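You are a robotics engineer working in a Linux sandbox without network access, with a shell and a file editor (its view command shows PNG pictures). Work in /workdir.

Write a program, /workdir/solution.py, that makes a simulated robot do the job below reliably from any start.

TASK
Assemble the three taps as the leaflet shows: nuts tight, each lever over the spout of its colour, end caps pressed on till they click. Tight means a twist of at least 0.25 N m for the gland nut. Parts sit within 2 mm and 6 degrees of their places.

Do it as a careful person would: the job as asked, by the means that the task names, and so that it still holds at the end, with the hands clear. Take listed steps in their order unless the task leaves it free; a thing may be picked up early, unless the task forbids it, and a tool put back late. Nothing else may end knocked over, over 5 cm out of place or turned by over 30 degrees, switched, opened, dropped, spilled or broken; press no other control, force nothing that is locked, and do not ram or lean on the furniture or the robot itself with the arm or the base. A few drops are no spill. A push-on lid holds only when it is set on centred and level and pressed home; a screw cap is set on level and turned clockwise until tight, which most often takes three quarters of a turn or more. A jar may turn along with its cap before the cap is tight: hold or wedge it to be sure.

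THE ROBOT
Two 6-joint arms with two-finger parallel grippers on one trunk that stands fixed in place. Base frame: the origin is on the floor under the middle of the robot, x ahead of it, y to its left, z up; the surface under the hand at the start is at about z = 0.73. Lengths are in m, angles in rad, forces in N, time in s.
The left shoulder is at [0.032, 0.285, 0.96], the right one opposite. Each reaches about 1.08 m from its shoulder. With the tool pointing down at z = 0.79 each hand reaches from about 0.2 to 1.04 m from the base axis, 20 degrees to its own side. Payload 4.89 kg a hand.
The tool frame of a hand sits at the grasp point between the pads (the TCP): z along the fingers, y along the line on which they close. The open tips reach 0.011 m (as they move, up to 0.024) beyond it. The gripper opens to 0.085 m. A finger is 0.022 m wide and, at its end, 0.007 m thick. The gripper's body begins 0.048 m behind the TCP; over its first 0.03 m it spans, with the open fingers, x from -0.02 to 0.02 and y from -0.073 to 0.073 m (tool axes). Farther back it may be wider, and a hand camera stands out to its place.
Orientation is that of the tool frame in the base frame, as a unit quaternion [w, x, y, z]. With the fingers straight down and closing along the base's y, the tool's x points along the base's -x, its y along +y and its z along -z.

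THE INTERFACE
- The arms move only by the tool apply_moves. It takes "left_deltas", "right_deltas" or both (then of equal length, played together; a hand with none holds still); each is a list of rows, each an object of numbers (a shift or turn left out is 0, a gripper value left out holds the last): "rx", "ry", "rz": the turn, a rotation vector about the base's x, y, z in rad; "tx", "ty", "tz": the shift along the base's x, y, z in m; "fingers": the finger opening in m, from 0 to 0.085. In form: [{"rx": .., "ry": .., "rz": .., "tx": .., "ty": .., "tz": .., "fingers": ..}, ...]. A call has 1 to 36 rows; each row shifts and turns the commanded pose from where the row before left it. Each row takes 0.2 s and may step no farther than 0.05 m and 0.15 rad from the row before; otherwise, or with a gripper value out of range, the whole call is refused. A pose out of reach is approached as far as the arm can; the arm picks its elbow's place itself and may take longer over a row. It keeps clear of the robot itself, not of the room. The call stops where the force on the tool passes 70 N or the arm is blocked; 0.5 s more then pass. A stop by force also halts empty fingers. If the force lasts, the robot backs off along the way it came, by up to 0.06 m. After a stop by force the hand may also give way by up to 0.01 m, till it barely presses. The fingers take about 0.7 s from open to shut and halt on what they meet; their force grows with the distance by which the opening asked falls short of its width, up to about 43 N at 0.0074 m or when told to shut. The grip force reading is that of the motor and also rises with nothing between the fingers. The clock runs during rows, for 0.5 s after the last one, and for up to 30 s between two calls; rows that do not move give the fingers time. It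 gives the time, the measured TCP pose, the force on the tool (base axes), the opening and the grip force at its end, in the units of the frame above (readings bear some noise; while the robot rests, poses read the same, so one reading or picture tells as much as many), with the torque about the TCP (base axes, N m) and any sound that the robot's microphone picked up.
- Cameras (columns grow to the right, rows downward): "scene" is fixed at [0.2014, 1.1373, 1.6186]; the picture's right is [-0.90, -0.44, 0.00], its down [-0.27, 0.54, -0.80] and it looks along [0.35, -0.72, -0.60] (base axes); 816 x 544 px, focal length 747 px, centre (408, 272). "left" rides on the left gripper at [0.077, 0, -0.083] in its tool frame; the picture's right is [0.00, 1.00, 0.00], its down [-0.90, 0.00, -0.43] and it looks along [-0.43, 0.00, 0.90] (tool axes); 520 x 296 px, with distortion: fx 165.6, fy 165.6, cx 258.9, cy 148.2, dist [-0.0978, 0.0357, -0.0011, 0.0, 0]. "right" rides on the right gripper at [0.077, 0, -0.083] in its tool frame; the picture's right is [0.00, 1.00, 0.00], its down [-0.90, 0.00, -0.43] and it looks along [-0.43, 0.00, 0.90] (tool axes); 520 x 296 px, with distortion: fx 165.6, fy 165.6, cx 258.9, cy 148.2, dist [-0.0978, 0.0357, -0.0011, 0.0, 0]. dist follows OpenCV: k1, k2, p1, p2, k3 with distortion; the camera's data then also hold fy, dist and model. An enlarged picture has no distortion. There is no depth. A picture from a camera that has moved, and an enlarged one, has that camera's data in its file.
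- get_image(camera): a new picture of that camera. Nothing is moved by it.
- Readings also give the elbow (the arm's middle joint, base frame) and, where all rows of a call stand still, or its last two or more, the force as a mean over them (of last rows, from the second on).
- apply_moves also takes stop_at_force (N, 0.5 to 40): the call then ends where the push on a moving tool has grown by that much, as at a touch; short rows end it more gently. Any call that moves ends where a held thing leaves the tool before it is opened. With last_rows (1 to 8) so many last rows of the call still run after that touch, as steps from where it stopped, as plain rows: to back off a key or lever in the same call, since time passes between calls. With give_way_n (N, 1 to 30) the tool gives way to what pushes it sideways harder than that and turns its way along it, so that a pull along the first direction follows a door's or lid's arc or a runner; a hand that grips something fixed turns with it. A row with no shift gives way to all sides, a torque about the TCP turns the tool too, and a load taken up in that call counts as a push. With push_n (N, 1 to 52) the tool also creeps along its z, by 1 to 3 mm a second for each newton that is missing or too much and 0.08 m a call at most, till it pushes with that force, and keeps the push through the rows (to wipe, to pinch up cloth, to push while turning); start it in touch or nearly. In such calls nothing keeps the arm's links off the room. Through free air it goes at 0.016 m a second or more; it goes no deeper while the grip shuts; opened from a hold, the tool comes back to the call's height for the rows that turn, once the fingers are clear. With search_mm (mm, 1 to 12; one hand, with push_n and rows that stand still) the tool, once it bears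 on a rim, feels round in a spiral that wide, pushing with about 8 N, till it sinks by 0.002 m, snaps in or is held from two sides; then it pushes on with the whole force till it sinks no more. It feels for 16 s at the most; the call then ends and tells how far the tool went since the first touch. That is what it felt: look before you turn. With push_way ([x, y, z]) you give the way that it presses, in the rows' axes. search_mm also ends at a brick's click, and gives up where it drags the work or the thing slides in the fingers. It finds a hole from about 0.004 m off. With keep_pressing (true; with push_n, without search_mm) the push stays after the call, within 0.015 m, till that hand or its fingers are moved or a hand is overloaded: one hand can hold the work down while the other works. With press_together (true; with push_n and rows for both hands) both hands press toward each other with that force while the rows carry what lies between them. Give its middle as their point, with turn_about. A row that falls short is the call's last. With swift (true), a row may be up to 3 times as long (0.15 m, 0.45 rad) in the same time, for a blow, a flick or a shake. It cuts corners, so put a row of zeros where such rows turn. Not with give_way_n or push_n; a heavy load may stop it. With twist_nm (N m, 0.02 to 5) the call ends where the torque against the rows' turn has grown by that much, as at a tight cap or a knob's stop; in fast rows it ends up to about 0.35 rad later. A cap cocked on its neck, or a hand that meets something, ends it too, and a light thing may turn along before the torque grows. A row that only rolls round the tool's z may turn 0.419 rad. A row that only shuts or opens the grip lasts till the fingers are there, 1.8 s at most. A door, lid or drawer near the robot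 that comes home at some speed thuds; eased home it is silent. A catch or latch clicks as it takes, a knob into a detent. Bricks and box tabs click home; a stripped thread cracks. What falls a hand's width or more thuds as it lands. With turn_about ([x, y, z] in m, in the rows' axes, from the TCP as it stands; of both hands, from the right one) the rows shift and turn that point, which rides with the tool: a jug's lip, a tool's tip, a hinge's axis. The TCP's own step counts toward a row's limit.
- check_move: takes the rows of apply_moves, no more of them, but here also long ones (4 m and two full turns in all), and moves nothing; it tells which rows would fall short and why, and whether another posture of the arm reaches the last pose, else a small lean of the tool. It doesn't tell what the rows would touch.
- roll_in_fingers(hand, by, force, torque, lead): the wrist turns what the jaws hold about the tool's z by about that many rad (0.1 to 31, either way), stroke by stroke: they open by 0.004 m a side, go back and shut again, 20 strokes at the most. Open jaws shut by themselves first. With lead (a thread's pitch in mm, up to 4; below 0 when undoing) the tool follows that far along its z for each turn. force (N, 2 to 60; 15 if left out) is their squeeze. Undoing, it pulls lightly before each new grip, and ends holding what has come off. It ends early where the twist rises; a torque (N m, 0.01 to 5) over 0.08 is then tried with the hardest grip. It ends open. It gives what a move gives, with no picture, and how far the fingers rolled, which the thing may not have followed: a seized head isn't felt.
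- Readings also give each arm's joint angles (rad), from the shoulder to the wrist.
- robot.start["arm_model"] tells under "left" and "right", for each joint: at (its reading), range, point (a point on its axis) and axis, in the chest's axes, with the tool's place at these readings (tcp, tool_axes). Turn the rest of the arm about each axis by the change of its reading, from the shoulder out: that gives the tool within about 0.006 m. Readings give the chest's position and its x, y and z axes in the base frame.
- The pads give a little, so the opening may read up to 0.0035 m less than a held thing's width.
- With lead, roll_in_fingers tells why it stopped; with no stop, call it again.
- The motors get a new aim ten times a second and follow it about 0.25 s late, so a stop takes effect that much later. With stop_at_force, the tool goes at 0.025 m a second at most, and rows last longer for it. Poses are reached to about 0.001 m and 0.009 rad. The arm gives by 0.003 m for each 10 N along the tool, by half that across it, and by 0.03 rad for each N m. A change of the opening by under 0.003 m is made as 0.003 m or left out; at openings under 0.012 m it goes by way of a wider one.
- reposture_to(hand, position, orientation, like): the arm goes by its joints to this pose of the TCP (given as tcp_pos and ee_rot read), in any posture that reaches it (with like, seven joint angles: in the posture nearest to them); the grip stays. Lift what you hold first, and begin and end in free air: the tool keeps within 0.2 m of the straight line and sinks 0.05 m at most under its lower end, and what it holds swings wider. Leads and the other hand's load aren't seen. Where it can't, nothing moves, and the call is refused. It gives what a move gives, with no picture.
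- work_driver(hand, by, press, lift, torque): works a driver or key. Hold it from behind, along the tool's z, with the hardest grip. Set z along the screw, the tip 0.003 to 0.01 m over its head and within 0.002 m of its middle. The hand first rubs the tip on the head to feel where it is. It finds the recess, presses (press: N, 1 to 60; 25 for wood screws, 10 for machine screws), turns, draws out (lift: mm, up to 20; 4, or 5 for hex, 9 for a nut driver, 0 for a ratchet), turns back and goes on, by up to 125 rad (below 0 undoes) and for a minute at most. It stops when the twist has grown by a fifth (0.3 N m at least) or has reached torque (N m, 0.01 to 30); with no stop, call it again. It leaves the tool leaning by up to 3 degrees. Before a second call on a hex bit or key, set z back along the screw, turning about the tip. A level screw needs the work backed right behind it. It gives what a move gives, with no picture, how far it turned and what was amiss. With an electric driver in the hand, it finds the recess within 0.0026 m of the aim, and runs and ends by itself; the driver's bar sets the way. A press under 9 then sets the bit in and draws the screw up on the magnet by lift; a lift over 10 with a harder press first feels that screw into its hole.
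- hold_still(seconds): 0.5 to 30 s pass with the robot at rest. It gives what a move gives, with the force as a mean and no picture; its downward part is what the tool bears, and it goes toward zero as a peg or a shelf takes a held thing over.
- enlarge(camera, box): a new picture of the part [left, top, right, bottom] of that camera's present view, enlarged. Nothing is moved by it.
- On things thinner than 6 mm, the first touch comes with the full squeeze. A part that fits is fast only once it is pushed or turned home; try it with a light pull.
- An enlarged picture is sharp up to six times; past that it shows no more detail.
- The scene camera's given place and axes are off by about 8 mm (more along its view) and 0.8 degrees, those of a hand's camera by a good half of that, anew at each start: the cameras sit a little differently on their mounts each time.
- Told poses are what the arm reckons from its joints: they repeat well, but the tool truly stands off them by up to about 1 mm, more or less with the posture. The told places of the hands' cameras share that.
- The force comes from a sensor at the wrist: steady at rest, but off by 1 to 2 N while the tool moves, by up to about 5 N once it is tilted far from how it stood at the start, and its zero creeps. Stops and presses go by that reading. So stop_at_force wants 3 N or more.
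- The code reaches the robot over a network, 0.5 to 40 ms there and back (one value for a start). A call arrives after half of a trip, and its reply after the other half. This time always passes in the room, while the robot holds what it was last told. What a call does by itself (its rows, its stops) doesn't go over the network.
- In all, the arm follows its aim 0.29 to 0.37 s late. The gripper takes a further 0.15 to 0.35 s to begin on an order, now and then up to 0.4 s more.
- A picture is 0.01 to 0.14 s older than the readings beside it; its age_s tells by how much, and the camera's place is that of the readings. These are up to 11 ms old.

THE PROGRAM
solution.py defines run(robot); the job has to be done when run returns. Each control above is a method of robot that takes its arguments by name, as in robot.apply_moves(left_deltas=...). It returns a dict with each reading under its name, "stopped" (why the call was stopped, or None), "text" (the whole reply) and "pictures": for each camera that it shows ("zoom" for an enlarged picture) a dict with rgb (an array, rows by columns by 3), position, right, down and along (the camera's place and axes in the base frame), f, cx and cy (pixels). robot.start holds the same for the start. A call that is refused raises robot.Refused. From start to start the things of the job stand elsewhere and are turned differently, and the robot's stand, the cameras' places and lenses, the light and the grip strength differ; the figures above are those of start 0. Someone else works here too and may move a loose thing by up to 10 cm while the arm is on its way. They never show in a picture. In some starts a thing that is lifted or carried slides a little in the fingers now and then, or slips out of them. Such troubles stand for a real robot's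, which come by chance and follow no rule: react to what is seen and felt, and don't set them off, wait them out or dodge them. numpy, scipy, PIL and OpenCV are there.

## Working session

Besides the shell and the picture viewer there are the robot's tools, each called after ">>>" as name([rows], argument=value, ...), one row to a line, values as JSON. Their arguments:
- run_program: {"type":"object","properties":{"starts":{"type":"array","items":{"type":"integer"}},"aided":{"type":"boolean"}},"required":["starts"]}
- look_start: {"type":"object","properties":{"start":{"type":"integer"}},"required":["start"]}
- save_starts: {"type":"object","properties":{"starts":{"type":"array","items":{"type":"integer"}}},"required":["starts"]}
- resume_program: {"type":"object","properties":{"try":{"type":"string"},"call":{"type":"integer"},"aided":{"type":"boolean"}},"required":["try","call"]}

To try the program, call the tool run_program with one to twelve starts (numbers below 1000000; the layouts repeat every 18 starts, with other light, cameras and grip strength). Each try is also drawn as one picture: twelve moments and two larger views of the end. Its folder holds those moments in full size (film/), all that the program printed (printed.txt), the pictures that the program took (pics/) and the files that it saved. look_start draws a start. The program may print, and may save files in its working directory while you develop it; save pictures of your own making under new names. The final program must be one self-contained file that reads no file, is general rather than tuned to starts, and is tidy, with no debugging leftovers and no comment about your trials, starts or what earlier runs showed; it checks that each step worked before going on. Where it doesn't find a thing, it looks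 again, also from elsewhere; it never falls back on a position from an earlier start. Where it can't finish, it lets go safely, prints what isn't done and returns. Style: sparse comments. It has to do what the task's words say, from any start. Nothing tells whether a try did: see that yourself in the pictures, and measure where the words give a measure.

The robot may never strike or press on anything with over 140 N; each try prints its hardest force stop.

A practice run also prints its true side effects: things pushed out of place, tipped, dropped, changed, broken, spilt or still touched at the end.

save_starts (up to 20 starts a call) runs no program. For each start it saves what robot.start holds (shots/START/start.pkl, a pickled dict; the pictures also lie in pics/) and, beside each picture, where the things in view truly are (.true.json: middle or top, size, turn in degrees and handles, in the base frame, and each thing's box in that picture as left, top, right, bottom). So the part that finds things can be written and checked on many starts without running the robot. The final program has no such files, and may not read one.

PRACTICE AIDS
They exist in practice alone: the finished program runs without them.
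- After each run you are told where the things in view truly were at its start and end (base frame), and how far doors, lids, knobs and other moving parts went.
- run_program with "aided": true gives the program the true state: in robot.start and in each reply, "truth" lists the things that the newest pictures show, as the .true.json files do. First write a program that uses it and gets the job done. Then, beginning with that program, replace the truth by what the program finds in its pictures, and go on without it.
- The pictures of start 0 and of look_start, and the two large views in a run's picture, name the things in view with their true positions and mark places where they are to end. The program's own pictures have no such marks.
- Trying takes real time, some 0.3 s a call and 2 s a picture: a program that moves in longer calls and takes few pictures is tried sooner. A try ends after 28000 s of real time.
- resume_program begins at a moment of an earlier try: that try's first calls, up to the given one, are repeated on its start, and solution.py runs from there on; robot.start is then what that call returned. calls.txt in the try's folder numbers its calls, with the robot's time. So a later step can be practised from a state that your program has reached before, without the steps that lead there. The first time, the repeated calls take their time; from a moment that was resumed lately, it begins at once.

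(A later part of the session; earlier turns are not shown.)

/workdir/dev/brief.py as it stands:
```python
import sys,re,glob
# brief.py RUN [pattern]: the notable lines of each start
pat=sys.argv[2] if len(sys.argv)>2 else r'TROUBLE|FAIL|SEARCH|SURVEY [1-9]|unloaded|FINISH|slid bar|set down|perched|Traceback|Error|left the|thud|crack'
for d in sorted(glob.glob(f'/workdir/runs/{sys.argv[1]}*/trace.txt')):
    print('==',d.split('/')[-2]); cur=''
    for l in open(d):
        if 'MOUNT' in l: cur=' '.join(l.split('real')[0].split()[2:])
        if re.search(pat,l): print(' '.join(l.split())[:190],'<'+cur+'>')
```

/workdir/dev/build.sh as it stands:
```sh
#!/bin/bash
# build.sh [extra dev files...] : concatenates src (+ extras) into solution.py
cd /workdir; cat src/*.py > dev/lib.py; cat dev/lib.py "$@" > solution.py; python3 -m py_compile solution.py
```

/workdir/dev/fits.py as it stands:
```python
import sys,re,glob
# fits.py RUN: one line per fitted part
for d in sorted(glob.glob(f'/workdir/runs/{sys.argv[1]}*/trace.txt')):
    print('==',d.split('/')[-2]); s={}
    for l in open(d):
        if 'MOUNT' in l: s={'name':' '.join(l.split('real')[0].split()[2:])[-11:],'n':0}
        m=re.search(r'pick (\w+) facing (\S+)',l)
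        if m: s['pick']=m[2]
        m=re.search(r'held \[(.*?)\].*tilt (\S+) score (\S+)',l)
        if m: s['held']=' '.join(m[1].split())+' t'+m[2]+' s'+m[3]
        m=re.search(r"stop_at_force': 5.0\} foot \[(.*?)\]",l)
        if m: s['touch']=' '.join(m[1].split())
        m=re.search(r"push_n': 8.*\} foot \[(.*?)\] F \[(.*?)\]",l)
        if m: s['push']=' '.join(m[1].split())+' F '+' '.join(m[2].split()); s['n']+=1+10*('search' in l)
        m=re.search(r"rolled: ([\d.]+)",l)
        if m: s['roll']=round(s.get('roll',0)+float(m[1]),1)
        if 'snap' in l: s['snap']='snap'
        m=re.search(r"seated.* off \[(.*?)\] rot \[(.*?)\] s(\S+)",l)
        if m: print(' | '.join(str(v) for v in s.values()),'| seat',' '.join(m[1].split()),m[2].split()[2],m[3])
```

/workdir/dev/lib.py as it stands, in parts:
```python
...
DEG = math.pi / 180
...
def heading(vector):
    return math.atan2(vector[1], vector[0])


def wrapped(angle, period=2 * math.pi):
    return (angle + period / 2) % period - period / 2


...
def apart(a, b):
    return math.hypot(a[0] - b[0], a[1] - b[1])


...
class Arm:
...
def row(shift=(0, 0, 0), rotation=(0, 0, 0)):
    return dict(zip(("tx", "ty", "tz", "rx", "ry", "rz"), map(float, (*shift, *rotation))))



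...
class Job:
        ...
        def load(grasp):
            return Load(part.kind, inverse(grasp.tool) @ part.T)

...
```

```bash
cd /workdir && cat runs/014_start126/printed.txt; python3 dev/brief.py 014_start126 | cut -c1-220 | tail -20; python3 dev/fits.py 014_start126 | cut -c1-230
```

```text
== 014_start126
937 set down right collar [629.5 8.3 743. ] tilt0 yaw37 s1.00 w-0.15 sh2.58 <collar 1>
1014 set down right collar [629.2 8.1 743. ] tilt0 yaw37 s1.00 w-0.15 sh2.42 <collar 2>
1171 set down right lever [630.3 8.8 744. ] tilt0 yaw37 s1.00 w-0.53 sh0.42 <lever 2>
1306 measured end cap [ 647.9 -186. 743.8] tilt3 yaw0 s0.64 w-0.08 sh1.74 [0.6, 0.55] moved 2.3 FAIL <end cap 2>
1306 TROUBLE Missing('the end cap is not where it was', array([ 0.6, -0.2, 0.7])) <end cap 2>
1306 SEARCH [ 649.6 -184.7 742.4] 0 <end cap 2>
1364 FINISH [6, 6, 6] real 1288 cpu 151 <end cap 2>
== 014_start126
cartridge 0 | 4 | 0 | 0.2 0.7 53.5 t0.5 s0.54 | 0.7 -0.1 -3.1 | 1.4 -0.5 -27. F 0.8 -1.1 7.8 | seat -0.1 -0. 0.4 -1.2 1.09
cartridge 1 | 1 | -0 | -0.6 0.7 54.3 t0.8 s0.53 | 0.2 -0. -26.5 | 0.3 -0. -26.6 F -1.4 0.4 6.2 | seat -0. -0.2 1.2 1.6 1.02
cartridge 2 | 4 | -0 | 0.2 0.6 54. t0.7 s0.55 | 0.5 -0.1 -2.3 | 1.5 -1.2 -26.8 F 1. -0.8 7.8 | seat 0.1 0.3 0.8 0.8 1.10
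ling ring 0 | 1 | 15 | 0. 0.9 25.9 t0.5 s0.64 | 0.7 0.3 1.1 | 0.7 0.2 0.2 F -0.5 0.2 7.6 | seat -0.1 0.4 0.6 -0. 0.95
ling ring 1 | 1 | 15 | 0.7 1. 24.8 t0.2 s0.62 | -0.1 -0.3 0.2 | 0.5 -0.5 -1. F -0.7 0.4 7.5 | seat 0.3 -0.4 0.4 0. 0.91
ling ring 2 | 2 | -15 | -0.5 1. 25.6 t0.5 s0.53 | 0.5 0.3 0. | 1.2 0.1 -2. F 1.7 0.8 8.9 | seat 0. -0. 0.1 -0. 0.68
gland nut 0 | 1 | 0 | -0.1 1. 24.8 t0.9 s0.67 | 0.1 -0.1 -3.7 | 0.1 -0.1 -3.7 F -1.6 1.1 6.6 | 25.6 | seat -0.6 -0.6 -1. 0. 0.94
gland nut 1 | 1 | 0 | 0.1 1.1 23.6 t1.2 s0.64 | 0.5 0.3 -3.5 | 0.5 0.3 -3.5 F -1.2 1.2 6.5 | 22.5 | seat -0.6 -0.3 -0.5 0. 0.92
gland nut 2 | 1 | 15 | 0.6 1.1 24.1 t1.0 s0.65 | 1.1 -0.3 -3.9 | 1.1 -0.3 -3.9 F 0.5 -0.9 7.2 | 19.8 | seat 0.2 -0.2 -1.2 0. 0.90
collar 0 | 1 | -45 | -0.4 1. 24.8 t0.6 s0.73 | 0.3 0.2 11.7 | 0.3 0.1 11.7 F -1.8 0.7 7.1 | seat -0.2 -0.3 -0.8 -0. 1.19
collar 1 | 1 | -30 | -1.5 1. 24. t0.8 s0.67 | 0.1 -0.2 11.9 | 0.2 -0.2 11.8 F -1.6 1.1 6.4 | seat -0.1 -0.5 -0.7 0. 1.21
collar 2 | 3 | -30 | -1.1 1. 24.6 t0.5 s0.64 | 1.1 0.1 21.4 | 0.8 -0.1 11.5 F 3. 0.5 8. | seat -0.2 -0.5 -0.5 0. 1.08
lever 0 | 3 | 10 | -0.8 1.1 26.6 t0.0 s0.74 | 0.6 -0.2 35.5 | 0.5 -0.1 24.1 F 1.9 -1.5 6.5 | seat -0. 0.4 0.3 -2.8 0.98
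lever 1 | 14 | -63 | -1.4 1.1 25.3 t0.2 s0.74 | -0.7 -1.1 42.6 | 1.1 -2. 24.5 F -0.5 0.6 7.2 | seat -0.3 -0.4 1.5 -3. 0.86
lever 2 | 3 | -54 | -1.7 1. 26.2 t0.2 s0.72 | 0.6 -2. 33.8 | 0.9 -1.9 23.4 F 2.2 -1.9 7. | seat -0.4 -0.2 -0.7 -2.2 0.82
end cap 0 | 2 | -45 | -1.7 1.1 26.5 t0.6 s0.59 | 0.4 0.1 43.8 | 0.9 0.5 39.4 F 1. -0.1 7.1 | snap | seat 0.3 1. -0.4 -0. 0.84
end cap 1 | 2 | -45 | -1.4 1. 25.9 t0.7 s0.61 | 0.3 -0.1 43.7 | 0.5 -0. 39.2 F 3. 1.1 7. | snap | seat -0.1 0.7 -0.5 -0. 0.80
end cap 2 | 13 | -45 | -0.9 1.1 25.3 t0.2 s0.64 | 0.9 -0.1 43.9 | 1.8 -0.4 38.7 F 0. 0.6 7.5 | snap | seat 0.6 0.8 -0.1 0. 0.70
```

View /workdir/runs/014_start126/film.png

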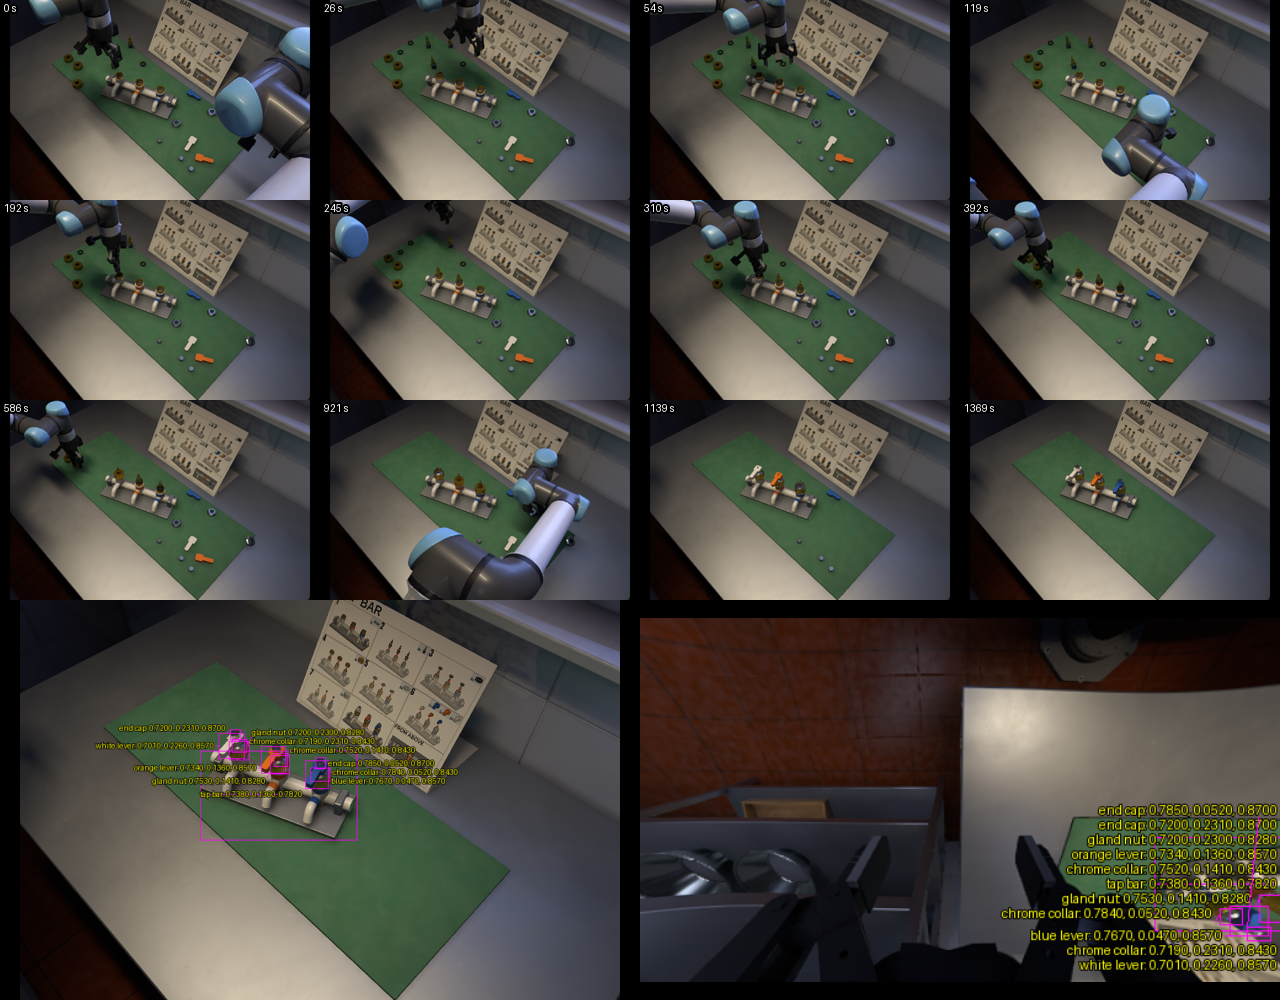

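```bash
cd /workdir && awk '/MOUNT lever 0/,/MOUNT end cap 0/' runs/014_start126/trace.txt | cut -c1-200 | grep -v fingers; grep -n "push_n" runs/014_start126/calls.txt | tail -42 | cut -c1-120 | head -24
```

```text
  1056 MOUNT lever 0  real 991 cpu 132
  1062   measured lever [ 714.5 -171.6  744.2] tilt0 yaw-80 s0.98 w0.06 sh1.59 [0.73, 0.8] moved 1.8 
  1062   pick left facing 10 pitch 0 open 40 cost 0.09
  1066     {'stop_at_force': 5} tcp [ 732.8 -168.3  763.5] F [ 0.  -0.1  0.3] o 40.0 g 0 
  1069     {'stop_at_force': 12} z 749.3 F [ 0.4  0.6 -0.3] o 27.2 g 24 
  1070   held [-0.7  1.1 26.5] d [0.  1.1 0.2] tilt 0.2 score 0.69
  1077   tap True off [-0.3 -0.3 -0.1] rot [ 0. -0. -0.] score 0.72
  1077   held [-0.8  1.1 26.6] d [-0.2  0.   0.1] tilt 0.0 score 0.74
  1084     {'stop_at_force': 5.0} foot [ 0.6 -0.2 35.5] F [ 2.5  0.  -0.4] o 27.2 g 24 ['stopped in row 8 (left hand): touch']
  1085     {'push_n': 8} foot [ 0.5  0.1 28.6] F [ 2.  -1.7  1.7] o 27.2 g 24 
  1087     {'push_n': 8} foot [ 0.5 -0.1 24.1] F [ 1.7 -1.8  6.3] o 27.2 g 24 
  1088     {'push_n': 8} foot [ 0.5 -0.1 24.1] F [ 1.9 -1.5  6.5] o 27.2 g 24 
  1092   seated 1 off [-0.   0.4  0.3] rot [ 1.3 -0.1 -2.8] s0.98
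  1092 MOUNT lever 1  real 1025 cpu 133
  1098   measured lever [ 703.4 -248.7  744.2] tilt0 yaw27 s1.01 w0.54 sh1.75 [0.82, 0.74] moved 1.8 
  1098   pick left facing -63 pitch 0 open 40 cost 0.03
  1103     {'stop_at_force': 5} tcp [ 693.9 -232.   762.3] F [0.1 0.2 0.6] o 40.0 g 0 
  1106     {'stop_at_force': 12} z 749.3 F [0.4 0.3 0.8] o 27.2 g 24 
  1107   held [-1.3  1.1 25.3] d [-1.5  1.1  0.1] tilt 0.3 score 0.67
  1113   tap True off [-0.2  0.1  0. ] rot [ 0.  -0.  -0.9] score 0.70
  1113   held [-1.4  1.1 25.3] d [-0.1 -0.   0. ] tilt 0.2 score 0.74
  1121     {'stop_at_force': 5.0} foot [-0.7 -1.1 42.6] F [ 1.  -2.6 -0.6] o 26.9 g 24 ['stopped in row 5 (left hand): touch']
  1122     {'push_n': 8} foot [-0.5 -1.1 37.2] F [ 0.4 -3.6  5.9] o 26.9 g 24 
  1124     {'push_n': 8} foot [ 0.3 -1.7 36.3] F [ 1.4 -4.5  6.5] o 26.9 g 24 
  1127     {'push_n': 8, 'search_mm': 3} foot [ 0.9 -2.  24.5] F [0.7 0.5 2.2] o 26.9 g 24 ['the left tool went since the first touch: [0.0007, -0.0009, -0.0118]', 'stopped in row 5 (left hand): it sa
  1128     {'push_n': 8} foot [ 1.1 -2.  24.5] F [-0.5  0.6  7.2] o 26.9 g 24 
  1132   seated 1 off [-0.3 -0.4  1.5] rot [ 1.4  0.5 -3. ] s0.86
  1132 MOUNT lever 2  real 1065 cpu 135
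  1147   measured lever [908.4 -29.9 745.3] tilt0 yaw3 s1.08 w-0.38 sh0.93 [0.87, 0.82] moved 1.7 
  1147   pick right facing 3 pitch -9 open 78 cost 0.39
  1154     {'stop_at_force': 5} tcp [906.2 -29.7 757.6] F [ 1.1  0.1 -0.4] o 78.7 g 0 
  1157     {'stop_at_force': 12} z 750.1 F [ 0.8 -0.2 -0.9] o 65.6 g 23 
  1159   held [ 0.5 20.8 19.3] d [-0.3  1.4  0. ] tilt 8.1 score 0.77
  1165   held [ 0.5 20.7 19.3] d [ 0.  -0.1 -0. ] tilt 8.4 score 0.80
  1168     {'stop_at_force': 4} z 738.8 F [ 1.1 -0.1  0.4] o 65.6 g 24 ['stopped in row 5 (right hand): touch']
  1171   set down right lever [630.3   8.8 744. ] tilt0 yaw37 s1.00 w-0.53 sh0.42
  1185   measured lever [629.8   8.1 743.6] tilt0 yaw36 s0.97 w-0.40 sh1.67 [0.76, 0.75] moved 0.8 
  1185   pick left facing -54 pitch 0 open 40 cost 0.03
  1190     {'stop_at_force': 5} tcp [617.8  23.5 762.8] F [0.1 0.2 0.1] o 40.0 g 0 
  1192     {'stop_at_force': 12} z 748.6 F [0.3 0.4 0.8] o 26.9 g 24 
  1194   held [-1.5  1.  26. ] d [-1.4  1.   0.1] tilt 0.2 score 0.65
  1200   tap True off [0.  0.2 0. ] rot [ 0.  -0.  -0.8] score 0.73
  1200   held [-1.7  1.  26.2] d [-0.2  0.1  0.1] tilt 0.2 score 0.72
  1205     {'stop_at_force': 5.0} foot [ 0.6 -2.  33.8] F [ 1.9 -2.  -0.4] o 26.9 g 23 ['stopped in row 8 (left hand): touch']
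  1207     {'push_n': 8} foot [ 0.6 -1.9 26.8] F [ 1.7 -2.2  2.4] o 26.9 g 24 
  1208     {'push_n': 8} foot [ 1.  -2.  23.4] F [ 0.4 -3.1  6.9] o 26.9 g 24 
  1210     {'push_n': 8} foot [ 0.9 -1.9 23.4] F [ 2.2 -1.9  7. ] o 26.9 g 24 
  1213   seated 1 off [-0.4 -0.2 -0.7] rot [ 0.8  1.1 -2.2] s0.82
  1213 MOUNT end cap 0  real 1132 cpu 142
```

```bash
cd /workdir && grep -nE " 10(8[0-9]|9[0-3])(\.[0-9]+)? s" runs/014_start126/calls.txt | head -20; head -3 runs/014_start126/calls.txt; python3 -c "
import json;print(json.load(open('shots/0/pics/000_scene.true.json'))['things'][:3])"
```

```text
408:408 1080.3 s apply_moves
409:409 1081.4 s apply_moves
410:410 1083.5 s apply_moves
411:411 1085.1 s apply_moves
412:412 1086.8 s apply_moves
413:413 1088.4 s apply_moves
414:414 1090.1 s apply_moves
415:415 1091.7 s apply_moves
416:416 1091.7 s enlarge
1 4.0 s apply_moves
2 5.6 s apply_moves
3 5.7 s enlarge
[{'name': 'tap bar', 'centre': [0.739, 0.136, 0.782], 'size': [0.33, 0.12, 0.088], 'yaw': -70.0, 'tilt': 0, 'foot_top_z': [0.738, 0.826], 'box': [342, 207, 425, 334]}, {'name': 'tap cartridge', 'centre': [0.778, 0.352, 0.774], 'size': [0.032, 0.024, 0.072], 'yaw': 159.0, 'tilt': 0, 'foot_top_z': [0.738, 0.81], 'box': [302, 309, 317, 346]}, {'name': 'sealing ring', 'centre': [0.889, 0.269, 0.742], 'size': [0.028, 0.028, 0.008], 'yaw': 49.0, 'tilt': 0, 'foot_top_z': [0.738, 0.746], 'box': [274, 288, 290, 301]}]
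```

```bash
cd /workdir && cat > dev/exp_twist.py <<'E'

def run(robot):
    readings = dict(robot.start)
    print(list(readings))
    def show(tag, r):
        t = robot.enlarge(camera='scene', box=[250,150,500,400]).get('truth', [])
        w,x,y,z = r['left_ee_rot']; R = Rotation.from_quat([x,y,z,w]).as_matrix()
        print(tag, 'facing %.2f' % (heading(-R[:,0])/DEG), 'M', np.round(r['left_moment'],3), 'F', np.round(r['left_wrist_force'],1), r.get('stopped'),
              [(q['name'][-9:], q['yaw']) for q in t if q['name']=='tap bar' or apart(q['centre'],(0.715,0.23))<0.03], flush=True)
    show('start', robot.hold_still(seconds=1))
    for k in range(7):
        r = robot.apply_moves(left_deltas=[row(rotation=(0,0,1*DEG)), row(), row()])
        show('ccw %d' % (k+1), r)
    for k in range(14):
        r = robot.apply_moves(left_deltas=[row(rotation=(0,0,-1*DEG)), row(), row()])
        show('cw %d' % (k+1), r)
    for k in range(7):
        r = robot.apply_moves(left_deltas=[row(rotation=(0,0,1*DEG)), row(), row()])
        show('ccw %d' % (k+1), r)
    show('open', robot.apply_moves(left_deltas=[{'fingers':0.04}]))
    show('rest', robot.hold_still(seconds=5))
E
dev/build.sh dev/exp_twist.py
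```

```text
(no output)
```

>>> resume_program(try="014_start126", call=413, aided=true)

```text
start 126: the program ran to its end; ended at 1133 s after 62 calls; force stops 0; side effects: none; picture: runs/015_start126/film.png
truly, at the start (base frame, m): tap bar middle [0.739, 0.136, 0.782], turned -70.0 degrees; tap cartridge middle [0.778, 0.352, 0.774], turned 159.0 degrees; sealing ring middle [0.889, 0.269, 0.742], turned 49.0 degrees; chrome collar middle [0.75, -0.072, 0.743], turned -93.0 degrees; white lever middle [0.715, -0.173, 0.745], turned -80.0 degrees; tap cartridge middle [0.932, 0.406, 0.774], turned -155.0 degrees; sealing ring middle [0.806, 0.575, 0.742], turned 37.0 degrees; chrome collar middle [0.892, -0.141, 0.743], turned -53.0 degrees; orange lever middle [0.704, -0.25, 0.745], turned 27.0 degrees; tap cartridge middle [0.853, 0.485, 0.774], turned 80.0 degrees; sealing ring middle [0.728, 0.555, 0.742], turned 85.0 degrees; chrome collar middle [0.887, -0.329, 0.743], turned -47.0 degrees; blue lever middle [0.908, -0.031, 0.745], turned 3.0 degrees; gland nut middle [0.593, 0.383, 0.748], turned -46.0 degrees; end cap middle [0.645, -0.079, 0.743], turned -91.0 degrees; gland nut middle [0.66, 0.476, 0.748], turned -104.0 degrees
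truly, at the end (base frame, m): tap bar middle [0.738, 0.136, 0.782], turned -70.0 degrees; tap cartridge middle [0.72, 0.231, 0.836], turned 106.0 degrees; sealing ring middle [0.785, 0.052, 0.83], turned 17.0 degrees; chrome collar middle [0.719, 0.231, 0.843], turned -58.0 degrees; white lever middle [0.702, 0.225, 0.856], turned -73.0 degrees; tap cartridge middle [0.785, 0.052, 0.836], turned 108.0 degrees; sealing ring middle [0.752, 0.141, 0.83], turned 2.0 degrees; chrome collar middle [0.752, 0.141, 0.843], turned -10.0 degrees; orange lever middle [0.704, -0.25, 0.745], turned 27.0 degrees; tap cartridge middle [0.752, 0.141, 0.836], turned 107.0 degrees; sealing ring middle [0.721, 0.231, 0.83], turned 47.0 degrees; chrome collar middle [0.784, 0.052, 0.843], turned -114.0 degrees; blue lever middle [0.908, -0.031, 0.745], turned 3.0 degrees; gland nut middle [0.72, 0.23, 0.828], turned -109.0 degrees; end cap middle [0.645, -0.079, 0.743], turned -91.0 degrees; gland nut middle [0.753, 0.141, 0.828], turned -163.0 degrees
-0.04  0.03  0.01] F [-1.2  0.4  6.3] None [('tap bar', -70.0), ('cartridge', 106.0), ('me collar', -58.0), ('ite lever', -74.0), ('ling ring', 47.0), ('gland nut', -109.0)]
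cw 12 facing 15.40 M [-0.04  0.03  0.  ] F [ 1.  -0.8  5.7] None [('tap bar', -70.0), ('cartridge', 106.0), ('me collar', -58.0), ('ite lever', -75.0), ('ling ring', 47.0), ('gland nut', -109.0)]
cw 13 facing 14.36 M [0.03 0.06 0.  ] F [-0.7 -0.1  6.4] None [('tap bar', -70.0), ('cartridge', 106.0), ('me collar', -58.0), ('ite lever', -76.0), ('ling ring', 47.0), ('gland nut', -109.0)]
cw 14 facing 13.44 M [ 0.06 -0.02  0.01] F [0.3 0.9 6. ] None [('tap bar', -70.0), ('cartridge', 106.0), ('me collar', -58.0), ('ite lever', -77.0), ('ling ring', 47.0), ('gland nut', -109.0)]
ccw 1 facing 14.25 M [0.04 0.08 0.01] F [-0.8 -0.1  6.4] None [('tap bar', -70.0), ('cartridge', 106.0), ('me collar', -58.0), ('ite lever', -76.0), ('ling ring', 47.0), ('gland nut', -109.0)]
ccw 2 facing 15.40 M [-0.02  0.1   0.  ] F [-0.7  0.3  5.7] None [('tap bar', -70.0), ('cartridge', 106.0), ('me collar', -58.0), ('ite lever', -75.0), ('ling ring', 47.0), ('gland nut', -109.0)]
ccw 3 facing 16.32 M [-0.03  0.08  0.01] F [-0.6  0.8  6.1] None [('tap bar', -70.0), ('cartridge', 106.0), ('me collar', -58.0), ('ite lever', -74.0), ('ling ring', 47.0), ('gland nut', -109.0)]
ccw 4 facing 17.38 M [-0.04  0.09 -0.01] F [1.4 1.8 6.3] None [('tap bar', -70.0), ('cartridge', 106.0), ('me collar', -58.0), ('ite lever', -73.0), ('ling ring', 47.0), ('gland nut', -109.0)]
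ccw 5 facing 18.30 M [-0.04  0.13 -0.01] F [ 1.9 -1.1  6.4] None [('tap bar', -70.0), ('cartridge', 106.0), ('me collar', -58.0), ('ite lever', -72.0), ('ling ring', 47.0), ('gland nut', -109.0)]
ccw 6 facing 19.23 M [ 0.02  0.01 -0.01] F [ 2.6 -0.3  5.6] None [('tap bar', -70.0), ('cartridge', 106.0), ('me collar', -58.0), ('ite lever', -71.0), ('ling ring', 47.0), ('gland nut', -109.0)]
ccw 7 facing 20.15 M [-0.01  0.18  0.01] F [0.2 0.  6.4] None [('tap bar', -70.0), ('cartridge', 106.0), ('me collar', -58.0), ('ite lever', -70.0), ('ling ring', 47.0), ('gland nut', -109.0)]
open facing 20.15 M [-0.01  0.1   0.01] F [0.6 0.2 0.8] None [('tap bar', -70.0), ('cartridge', 106.0), ('me collar', -58.0), ('ite lever', -73.0), ('ling ring', 47.0), ('gland nut', -109.0)]
rest facing 20.15 M [0.02 0.12 0.01] F [0.8 0.  0.8] None [('tap bar', -70.0), ('cartridge', 106.0), ('me collar', -58.0), ('ite lever', -73.0), ('ling ring', 47.0), ('gland nut', -109.0)]
```

```bash
cd /workdir && sed -e "s/('tap bar', -70.0), //; s/('me collar', -58.0), //; s/('ling ring', 47.0), //" runs/015_start126/printed.txt | cut -c1-150 | head -22
```

```text
['stopped', 'text', 'clock', 'left_tcp_pos', 'left_ee_rot', 'left_wrist_force', 'left_mean force', 'left_moment', 'left_opening', 'left_gripper_force'
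start facing 20.15 M [-0.05  0.06 -0.01] F [ 1.5 -1.6  6.2] None [('cartridge', 106.0), ('ite lever', -70.0), ('gland nut', -109.0)]
ccw 1 facing 21.20 M [-0.1   0.04  0.  ] F [ 1.6 -1.2  6. ] None [('cartridge', 106.0), ('ite lever', -69.0), ('gland nut', -109.0)]
ccw 2 facing 22.15 M [-0.05  0.04  0.  ] F [ 1.9 -1.6  6.7] None [('cartridge', 106.0), ('ite lever', -68.0), ('gland nut', -109.0)]
ccw 3 facing 23.07 M [-0.13 -0.04 -0.01] F [ 1.1 -1.3  6.4] None [('cartridge', 106.0), ('ite lever', -67.0), ('gland nut', -109.0)]
ccw 4 facing 24.01 M [-0.02 -0.03 -0.03] F [ 1.  -1.7  6.2] None [('cartridge', 106.0), ('ite lever', -66.0), ('gland nut', -109.0)]
ccw 5 facing 25.18 M [ 0.02  0.   -0.07] F [ 0.9 -2.   6. ] None [('cartridge', 106.0), ('ite lever', -65.0), ('gland nut', -109.0)]
ccw 6 facing 26.13 M [-0.04  0.04 -0.09] F [ 1.4 -1.6  5.8] None [('cartridge', 106.0), ('ite lever', -64.0), ('gland nut', -109.0)]
ccw 7 facing 27.18 M [-0.01  0.02 -0.13] F [ 0.9 -1.7  5.9] None [('cartridge', 106.0), ('ite lever', -63.0), ('gland nut', -109.0)]
cw 1 facing 26.49 M [ 0.01  0.05 -0.09] F [ 1.4 -1.7  5.9] None [('cartridge', 106.0), ('ite lever', -64.0), ('gland nut', -109.0)]
cw 2 facing 25.29 M [-0.14  0.04 -0.04] F [ 0.9 -1.2  5.6] None [('cartridge', 106.0), ('ite lever', -65.0), ('gland nut', -109.0)]
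cw 3 facing 24.24 M [-0.07  0.    0.  ] F [ 0.8 -1.1  6.1] None [('cartridge', 106.0), ('ite lever', -66.0), ('gland nut', -109.0)]
cw 4 facing 23.32 M [-0.05  0.05 -0.01] F [ 1.4 -1.4  6.3] None [('cartridge', 106.0), ('ite lever', -67.0), ('gland nut', -109.0)]
cw 5 facing 22.26 M [-0.05  0.05  0.  ] F [ 1.1 -1.7  6.1] None [('cartridge', 106.0), ('ite lever', -68.0), ('gland nut', -109.0)]
cw 6 facing 21.32 M [-0.04 -0.07  0.  ] F [ 0.3 -1.2  5.9] None [('cartridge', 106.0), ('ite lever', -69.0), ('gland nut', -109.0)]
cw 7 facing 20.28 M [ 0.03 -0.02 -0.01] F [ 0.8 -1.9  6.3] None [('cartridge', 106.0), ('ite lever', -70.0), ('gland nut', -109.0)]
cw 8 facing 19.23 M [ 0.01 -0.03  0.02] F [-1.8 -0.1  5.8] None [('cartridge', 106.0), ('ite lever', -71.0), ('gland nut', -109.0)]
cw 9 facing 18.06 M [-0.01 -0.03  0.01] F [ 0.3 -1.6  5.8] None [('cartridge', 106.0), ('ite lever', -72.0), ('gland nut', -109.0)]
cw 10 facing 17.25 M [0.08 0.   0.01] F [0.5 1.3 6.4] None [('cartridge', 106.0), ('ite lever', -73.0), ('gland nut', -109.0)]
cw 11 facing 16.33 M [-0.04  0.03  0.01] F [-1.2  0.4  6.3] None [('cartridge', 106.0), ('ite lever', -74.0), ('gland nut', -109.0)]
cw 12 facing 15.40 M [-0.04  0.03  0.  ] F [ 1.  -0.8  5.7] None [('cartridge', 106.0), ('ite lever', -75.0), ('gland nut', -109.0)]
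cw 13 facing 14.36 M [0.03 0.06 0.  ] F [-0.7 -0.1  6.4] None [('cartridge', 106.0), ('ite lever', -76.0), ('gland nut', -109.0)]
```

```bash
cd /workdir && grep -n "roll_in" runs/014_start126/calls.txt; awk '/MOUNT gland nut 0/,/MOUNT gland nut 1/' runs/014_start126/trace.txt | cut -c1-330 | tail -8; cat > dev/exp_twist.py <<'E'

def run(robot):
    def show(tag, r):
        t = robot.enlarge(camera='scene', box=[250,150,500,400]).get('truth', [])
        w,x,y,z = r['left_ee_rot']; R = Rotation.from_quat([x,y,z,w]).as_matrix()
        print(tag, 'f %.1f' % (heading(-R[:,0])/DEG), 'Mz %.2f' % r['left_moment'][2], 'o %.1f' % (r['left_opening']*1000), (r.get('stopped') or '')[:60],
              [(q['name'][-4:], q['yaw']) for q in t if apart(q['centre'],(0.72,0.23))<0.01], flush=True)
        return r
    show('start', robot.hold_still(seconds=1))
    for k in range(20):
        r = show('roll', robot.roll_in_fingers(hand='left', by=5 if k < 3 else 1.5, force=25, torque=0.4, lead=2))
        if 'twist' in (r['stopped'] or ''): break
    w,x,y,z = r['left_ee_rot']; R = Rotation.from_quat([x,y,z,w]).as_matrix()
    arm = Arm(robot, {**robot.start, **r}, 'left') if 'arm_model' in robot.start and 'left' in robot.start.get('pictures', {}) else None
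    dz = 0.8265 + 0.026 + 0.0243 - r['left_tcp_pos'][2]
    turn_by = wrapped(16*DEG - heading(-R[:,0]), math.pi/2)
    n = 8
    robot.apply_moves(left_deltas=[row((0,0,dz/2))]*2 + [row(rotation=(0,0,turn_by/n))]*n + [row()]*2)
    show('grip', robot.apply_moves(left_deltas=[{'fingers':0.0}]))
    for k in range(9):
        show('ccw %d' % (k+1), robot.apply_moves(left_deltas=[row(rotation=(0,0,1.5*DEG)), row(), row()]))
    show('open', robot.apply_moves(left_deltas=[{'fingers':0.03}]))
    show('rest', robot.hold_still(seconds=5))
E
dev/build.sh dev/exp_twist.py
```

```text
243:243 489.8 s roll_in_fingers
244:244 555.8 s roll_in_fingers
245:245 568.9 s roll_in_fingers
266:266 672.3 s roll_in_fingers
267:267 722.9 s roll_in_fingers
288:288 829.6 s roll_in_fingers
289:289 856.1 s roll_in_fingers
   418     {'stop_at_force': 5.0} foot [ 0.1 -0.1 -3.7] F [-0.3  0.7  0.6] o 42.9 g 24 ['stopped in row 20 (left hand): touch']
   420     {'push_n': 8} foot [ 0.1 -0.1 -3.7] F [-1.6  1.1  6.6] o 42.9 g 24 
   490     {'by': 25, 'force': 25, 'torque': 0.4, 'lead': 2} tcp [719.6 230.2 843.4] F [-0.4  0.4  0.3] o 64.3 g 0 ['fingers rolled: 18.326', 'strokes: 7']
   556     {'by': 25, 'force': 25, 'torque': 0.4, 'lead': 2} tcp [720.5 230.1 845.1] F [-0.2  0.7 -0.1] o 64.3 g 0 ['fingers rolled: 7.295', 'strokes: 7']
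   569     {'by': 25, 'force': 25, 'torque': 0.4, 'lead': 2} tcp [720.8 229.7 845.2] F [0.  0.4 0. ] o 63.2 g 0 ['fingers rolled: 0.0', 'strokes: 2', 'stopped: the twist at the wrist rose to the torque asked for']
   570     {'fingers': 0.0632} tcp [720.8 229.7 845.2] F [0.1 0.7 0. ] o 63.2 g 0 
   572   seated 1 off [-0.6 -0.6 -1. ] rot [0.2 1.3 0. ] s0.94
   572 MOUNT gland nut 1  real 529 cpu 103
```

>>> resume_program(try="014_start126", call=242, aided=true)

```text
start 126: the program ran to its end; ended at 593 s after 41 calls; force stops 0; side effects: none; picture: runs/016_start126/film.png
truly, at the start (base frame, m): tap bar middle [0.739, 0.136, 0.782], turned -70.0 degrees; tap cartridge middle [0.778, 0.352, 0.774], turned 159.0 degrees; sealing ring middle [0.889, 0.269, 0.742], turned 49.0 degrees; chrome collar middle [0.75, -0.072, 0.743], turned -93.0 degrees; white lever middle [0.715, -0.173, 0.745], turned -80.0 degrees; tap cartridge middle [0.932, 0.406, 0.774], turned -155.0 degrees; sealing ring middle [0.806, 0.575, 0.742], turned 37.0 degrees; chrome collar middle [0.892, -0.141, 0.743], turned -53.0 degrees; orange lever middle [0.704, -0.25, 0.745], turned 27.0 degrees; tap cartridge middle [0.853, 0.485, 0.774], turned 80.0 degrees; sealing ring middle [0.728, 0.555, 0.742], turned 85.0 degrees; chrome collar middle [0.887, -0.329, 0.743], turned -47.0 degrees; blue lever middle [0.908, -0.031, 0.745], turned 3.0 degrees; gland nut middle [0.593, 0.383, 0.748], turned -46.0 degrees; end cap middle [0.645, -0.079, 0.743], turned -91.0 degrees; gland nut middle [0.66, 0.476, 0.748], turned -104.0 degrees
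truly, at the end (base frame, m): tap bar middle [0.739, 0.136, 0.782], turned -70.0 degrees; tap cartridge middle [0.72, 0.231, 0.836], turned 115.0 degrees; sealing ring middle [0.785, 0.052, 0.83], turned 21.0 degrees; chrome collar middle [0.75, -0.072, 0.743], turned -93.0 degrees; white lever middle [0.715, -0.173, 0.745], turned -80.0 degrees; tap cartridge middle [0.786, 0.052, 0.836], turned 110.0 degrees; sealing ring middle [0.752, 0.141, 0.83], turned 13.0 degrees; chrome collar middle [0.892, -0.141, 0.743], turned -53.0 degrees; orange lever middle [0.704, -0.25, 0.745], turned 27.0 degrees; tap cartridge middle [0.752, 0.141, 0.836], turned 112.0 degrees; sealing ring middle [0.721, 0.231, 0.83], turned 61.0 degrees; chrome collar middle [0.887, -0.329, 0.743], turned -47.0 degrees; blue lever middle [0.908, -0.031, 0.745], turned 3.0 degrees; gland nut middle [0.72, 0.23, 0.828], turned -85.0 degrees; end cap middle [0.645, -0.079, 0.743], turned -91.0 degrees; gland nut middle [0.66, 0.476, 0.748], turned -104.0 degrees
start f -10.0 Mz -0.01 o 42.9  [('idge', 109.0), ('ring', 59.0), (' nut', -56.0)]
roll f -115.7 Mz 0.00 o 64.3  [('idge', 109.0), ('ring', 59.0), (' nut', 18.0)]
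roll f -41.1 Mz -0.01 o 64.3  [('idge', 109.0), ('ring', 59.0), (' nut', 91.0)]
roll f -147.2 Mz 0.00 o 64.3  [('idge', 109.0), ('ring', 59.0), (' nut', 164.0)]
roll f -113.4 Mz 0.00 o 64.3  [('idge', 109.0), ('ring', 59.0), (' nut', 78.0)]
roll f -139.1 Mz 0.01 o 64.3  [('idge', 109.0), ('ring', 59.0), (' nut', -8.0)]
roll f -104.7 Mz 0.00 o 64.3  [('idge', 107.0), ('ring', 55.0), (' nut', -87.0)]
roll f -120.4 Mz 0.01 o 64.0 the twist at the wrist rose to the torque asked for [('idge', 107.0), ('ring', 55.0), (' nut', -91.0)]
grip f -164.1 Mz 0.02 o 8.0  [('idge', 107.0), ('ring', 55.0), (' nut', -91.0)]
ccw 1 f -162.6 Mz -0.02 o 8.0  [('idge', 107.0), ('ring', 55.0), (' nut', -91.0)]
ccw 2 f -161.2 Mz -0.04 o 8.0  [('idge', 108.0), ('ring', 55.0), (' nut', -91.0)]
ccw 3 f -159.8 Mz -0.05 o 8.0  [('idge', 109.0), ('ring', 56.0), (' nut', -90.0)]
ccw 4 f -158.4 Mz -0.06 o 8.3  [('idge', 109.0), ('ring', 56.0), (' nut', -89.0)]
ccw 5 f -156.9 Mz -0.08 o 8.3  [('idge', 110.0), ('ring', 57.0), (' nut', -89.0)]
ccw 6 f -155.5 Mz -0.08 o 8.3  [('idge', 112.0), ('ring', 58.0), (' nut', -88.0)]
ccw 7 f -154.1 Mz -0.09 o 8.3  [('idge', 113.0), ('ring', 59.0), (' nut', -87.0)]
ccw 8 f -152.5 Mz -0.14 o 8.3  [('idge', 114.0), ('ring', 60.0), (' nut', -86.0)]
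ccw 9 f -151.3 Mz -0.20 o 8.3  [('idge', 115.0), ('ring', 61.0), (' nut', -85.0)]
open f -150.8 Mz 0.00 o 30.4  [('idge', 115.0), ('ring', 61.0), (' nut', -85.0)]
rest f -150.8 Mz 0.00 o 30.4  [('idge', 115.0), ('ring', 61.0), (' nut', -85.0)]
```

```bash
cd /workdir && cat runs/016_start126/printed.txt | cut -c1-200
```

```text
start f -10.0 Mz -0.01 o 42.9  [('idge', 109.0), ('ring', 59.0), (' nut', -56.0)]
roll f -115.7 Mz 0.00 o 64.3  [('idge', 109.0), ('ring', 59.0), (' nut', 18.0)]
roll f -41.1 Mz -0.01 o 64.3  [('idge', 109.0), ('ring', 59.0), (' nut', 91.0)]
roll f -147.2 Mz 0.00 o 64.3  [('idge', 109.0), ('ring', 59.0), (' nut', 164.0)]
roll f -113.4 Mz 0.00 o 64.3  [('idge', 109.0), ('ring', 59.0), (' nut', 78.0)]
roll f -139.1 Mz 0.01 o 64.3  [('idge', 109.0), ('ring', 59.0), (' nut', -8.0)]
roll f -104.7 Mz 0.00 o 64.3  [('idge', 107.0), ('ring', 55.0), (' nut', -87.0)]
roll f -120.4 Mz 0.01 o 64.0 the twist at the wrist rose to the torque asked for [('idge', 107.0), ('ring', 55.0), (' nut', -91.0)]
grip f -164.1 Mz 0.02 o 8.0  [('idge', 107.0), ('ring', 55.0), (' nut', -91.0)]
ccw 1 f -162.6 Mz -0.02 o 8.0  [('idge', 107.0), ('ring', 55.0), (' nut', -91.0)]
ccw 2 f -161.2 Mz -0.04 o 8.0  [('idge', 108.0), ('ring', 55.0), (' nut', -91.0)]
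ccw 3 f -159.8 Mz -0.05 o 8.0  [('idge', 109.0), ('ring', 56.0), (' nut', -90.0)]
ccw 4 f -158.4 Mz -0.06 o 8.3  [('idge', 109.0), ('ring', 56.0), (' nut', -89.0)]
ccw 5 f -156.9 Mz -0.08 o 8.3  [('idge', 110.0), ('ring', 57.0), (' nut', -89.0)]
ccw 6 f -155.5 Mz -0.08 o 8.3  [('idge', 112.0), ('ring', 58.0), (' nut', -88.0)]
ccw 7 f -154.1 Mz -0.09 o 8.3  [('idge', 113.0), ('ring', 59.0), (' nut', -87.0)]
ccw 8 f -152.5 Mz -0.14 o 8.3  [('idge', 114.0), ('ring', 60.0), (' nut', -86.0)]
ccw 9 f -151.3 Mz -0.20 o 8.3  [('idge', 115.0), ('ring', 61.0), (' nut', -85.0)]
open f -150.8 Mz 0.00 o 30.4  [('idge', 115.0), ('ring', 61.0), (' nut', -85.0)]
rest f -150.8 Mz 0.00 o 30.4  [('idge', 115.0), ('ring', 61.0), (' nut', -85.0)]
```

```bash
cd /workdir && cat > dev/exp_twist.py <<'E'

def run(robot):
    def show(tag, r):
        t = robot.enlarge(camera='scene', box=[250,150,500,400]).get('truth', [])
        w,x,y,z = r['left_ee_rot']; R = Rotation.from_quat([x,y,z,w]).as_matrix()
        print(tag, 'f %.1f' % (heading(-R[:,0])/DEG), 'Mz %.2f' % r['left_moment'][2], 'o %.1f' % (r['left_opening']*1000), (r.get('stopped') or '')[:40],
              [(q['name'][-4:], q['yaw']) for q in t if apart(q['centre'],(0.72,0.23))<0.01 or q['name']=='tap bar'], re.findall('heard.*|fingers rolled.*', r['text']), flush=True)
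        return r
    for k in range(6):
        r = show('roll', robot.roll_in_fingers(hand='left', by=25, force=40, torque=0.35, lead=2))
        if 'twist' in (r['stopped'] or ''): break
    show('grip', robot.apply_moves(left_deltas=[{'fingers':0.0}]))
    for k in range(14):
        r = show('cw %d' % (k+1), robot.apply_moves(left_deltas=[row(rotation=(0,0,-2*DEG)), row(), row()]))
        if abs(r['left_moment'][2]) > 0.7: break
    show('rest', robot.hold_still(seconds=3))
    show('open', robot.apply_moves(left_deltas=[{'fingers':0.06}]))
E
dev/build.sh dev/exp_twist.py
```

```text
(no output)
```

>>> resume_program(try="014_start126", call=242, aided=true)

```text
start 126: the program ran to its end; ended at 544 s after 38 calls; force stops 0; side effects: none; picture: runs/017_start126/film.png
truly, at the start (base frame, m): tap bar middle [0.739, 0.136, 0.782], turned -70.0 degrees; tap cartridge middle [0.778, 0.352, 0.774], turned 159.0 degrees; sealing ring middle [0.889, 0.269, 0.742], turned 49.0 degrees; chrome collar middle [0.75, -0.072, 0.743], turned -93.0 degrees; white lever middle [0.715, -0.173, 0.745], turned -80.0 degrees; tap cartridge middle [0.932, 0.406, 0.774], turned -155.0 degrees; sealing ring middle [0.806, 0.575, 0.742], turned 37.0 degrees; chrome collar middle [0.892, -0.141, 0.743], turned -53.0 degrees; orange lever middle [0.704, -0.25, 0.745], turned 27.0 degrees; tap cartridge middle [0.853, 0.485, 0.774], turned 80.0 degrees; sealing ring middle [0.728, 0.555, 0.742], turned 85.0 degrees; chrome collar middle [0.887, -0.329, 0.743], turned -47.0 degrees; blue lever middle [0.908, -0.031, 0.745], turned 3.0 degrees; gland nut middle [0.593, 0.383, 0.748], turned -46.0 degrees; end cap middle [0.645, -0.079, 0.743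], turned -91.0 degrees; gland nut middle [0.66, 0.476, 0.748], turned -104.0 degrees
truly, at the end (base frame, m): tap bar middle [0.739, 0.136, 0.782], turned -70.0 degrees; tap cartridge middle [0.72, 0.231, 0.836], turned 106.0 degrees; sealing ring middle [0.785, 0.052, 0.83], turned 21.0 degrees; chrome collar middle [0.75, -0.072, 0.743], turned -93.0 degrees; white lever middle [0.715, -0.173, 0.745], turned -80.0 degrees; tap cartridge middle [0.786, 0.052, 0.836], turned 110.0 degrees; sealing ring middle [0.752, 0.141, 0.83], turned 13.0 degrees; chrome collar middle [0.892, -0.141, 0.743], turned -53.0 degrees; orange lever middle [0.704, -0.25, 0.745], turned 27.0 degrees; tap cartridge middle [0.752, 0.141, 0.836], turned 112.0 degrees; chrome collar middle [0.887, -0.329, 0.743], turned -47.0 degrees; blue lever middle [0.908, -0.031, 0.745], turned 3.0 degrees; gland nut middle [0.72, 0.23, 0.828], turned -107.0 degrees; end cap middle [0.645, -0.079, 0.743], turned -91.0 degrees; gland nut middle [0.66, 0.476, 0.748], turned -104.0 degrees; end cap middle [0.649, -0.187, 0.743], turned -9.0 degrees
roll f -159.4 Mz 0.02 o 64.3  [(' bar', -70.0), ('idge', 109.0), (' nut', -25.0)] ['fingers rolled: 18.326']
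roll f -75.0 Mz 0.01 o 64.8 the twist at the wrist rose to the torqu [(' bar', -70.0), ('idge', 106.0), (' nut', -101.0)] ['fingers rolled: 1.414']
grip f -75.0 Mz 0.04 o 42.4  [(' bar', -70.0), ('idge', 106.0), (' nut', -101.0)] []
cw 1 f -76.6 Mz 0.29 o 42.4  [(' bar', -70.0), ('idge', 106.0), (' nut', -102.0)] []
cw 2 f -78.2 Mz 0.28 o 42.4  [(' bar', -70.0), ('idge', 105.0), (' nut', -103.0)] []
cw 3 f -80.5 Mz 0.27 o 42.4  [(' bar', -70.0), ('idge', 105.0), (' nut', -104.0)] []
cw 4 f -82.5 Mz 0.29 o 42.9  [(' bar', -70.0), ('idge', 105.0), (' nut', -104.0)] []
cw 5 f -84.5 Mz 0.29 o 42.9  [(' bar', -70.0), ('idge', 105.0), (' nut', -105.0)] []
cw 6 f -86.6 Mz 0.28 o 42.9  [(' bar', -70.0), ('idge', 105.0), (' nut', -106.0)] []
cw 7 f -88.4 Mz 0.23 o 42.9  [(' bar', -70.0), ('idge', 105.0), (' nut', -106.0)] []
cw 8 f -90.6 Mz 0.24 o 42.9  [(' bar', -70.0), ('idge', 105.0), (' nut', -106.0)] []
cw 9 f -92.3 Mz 0.24 o 42.9  [(' bar', -70.0), ('idge', 105.0), (' nut', -107.0)] []
cw 10 f -94.5 Mz 0.21 o 42.9  [(' bar', -70.0), ('idge', 105.0), (' nut', -107.0)] []
cw 11 f -96.6 Mz 0.18 o 42.9  [(' bar', -70.0), ('idge', 105.0), (' nut', -107.0)] []
cw 12 f -98.8 Mz 0.14 o 42.9  [(' bar', -70.0), ('idge', 106.0), (' nut', -107.0)] []
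cw 13 f -100.6 Mz 0.11 o 42.4  [(' bar', -70.0), ('idge', 106.0), (' nut', -107.0)] []
cw 14 f -102.8 Mz 0.04 o 41.9  [(' bar', -70.0), ('idge', 106.0), (' nut', -107.0)] []
rest f -103.1 Mz -0.07 o 41.9  [(' bar', -70.0), ('idge', 106.0), (' nut', -107.0)] []
open f -103.1 Mz 0.00 o 60.5  [(' bar', -70.0), ('idge', 106.0), (' nut', -107.0)] []
```

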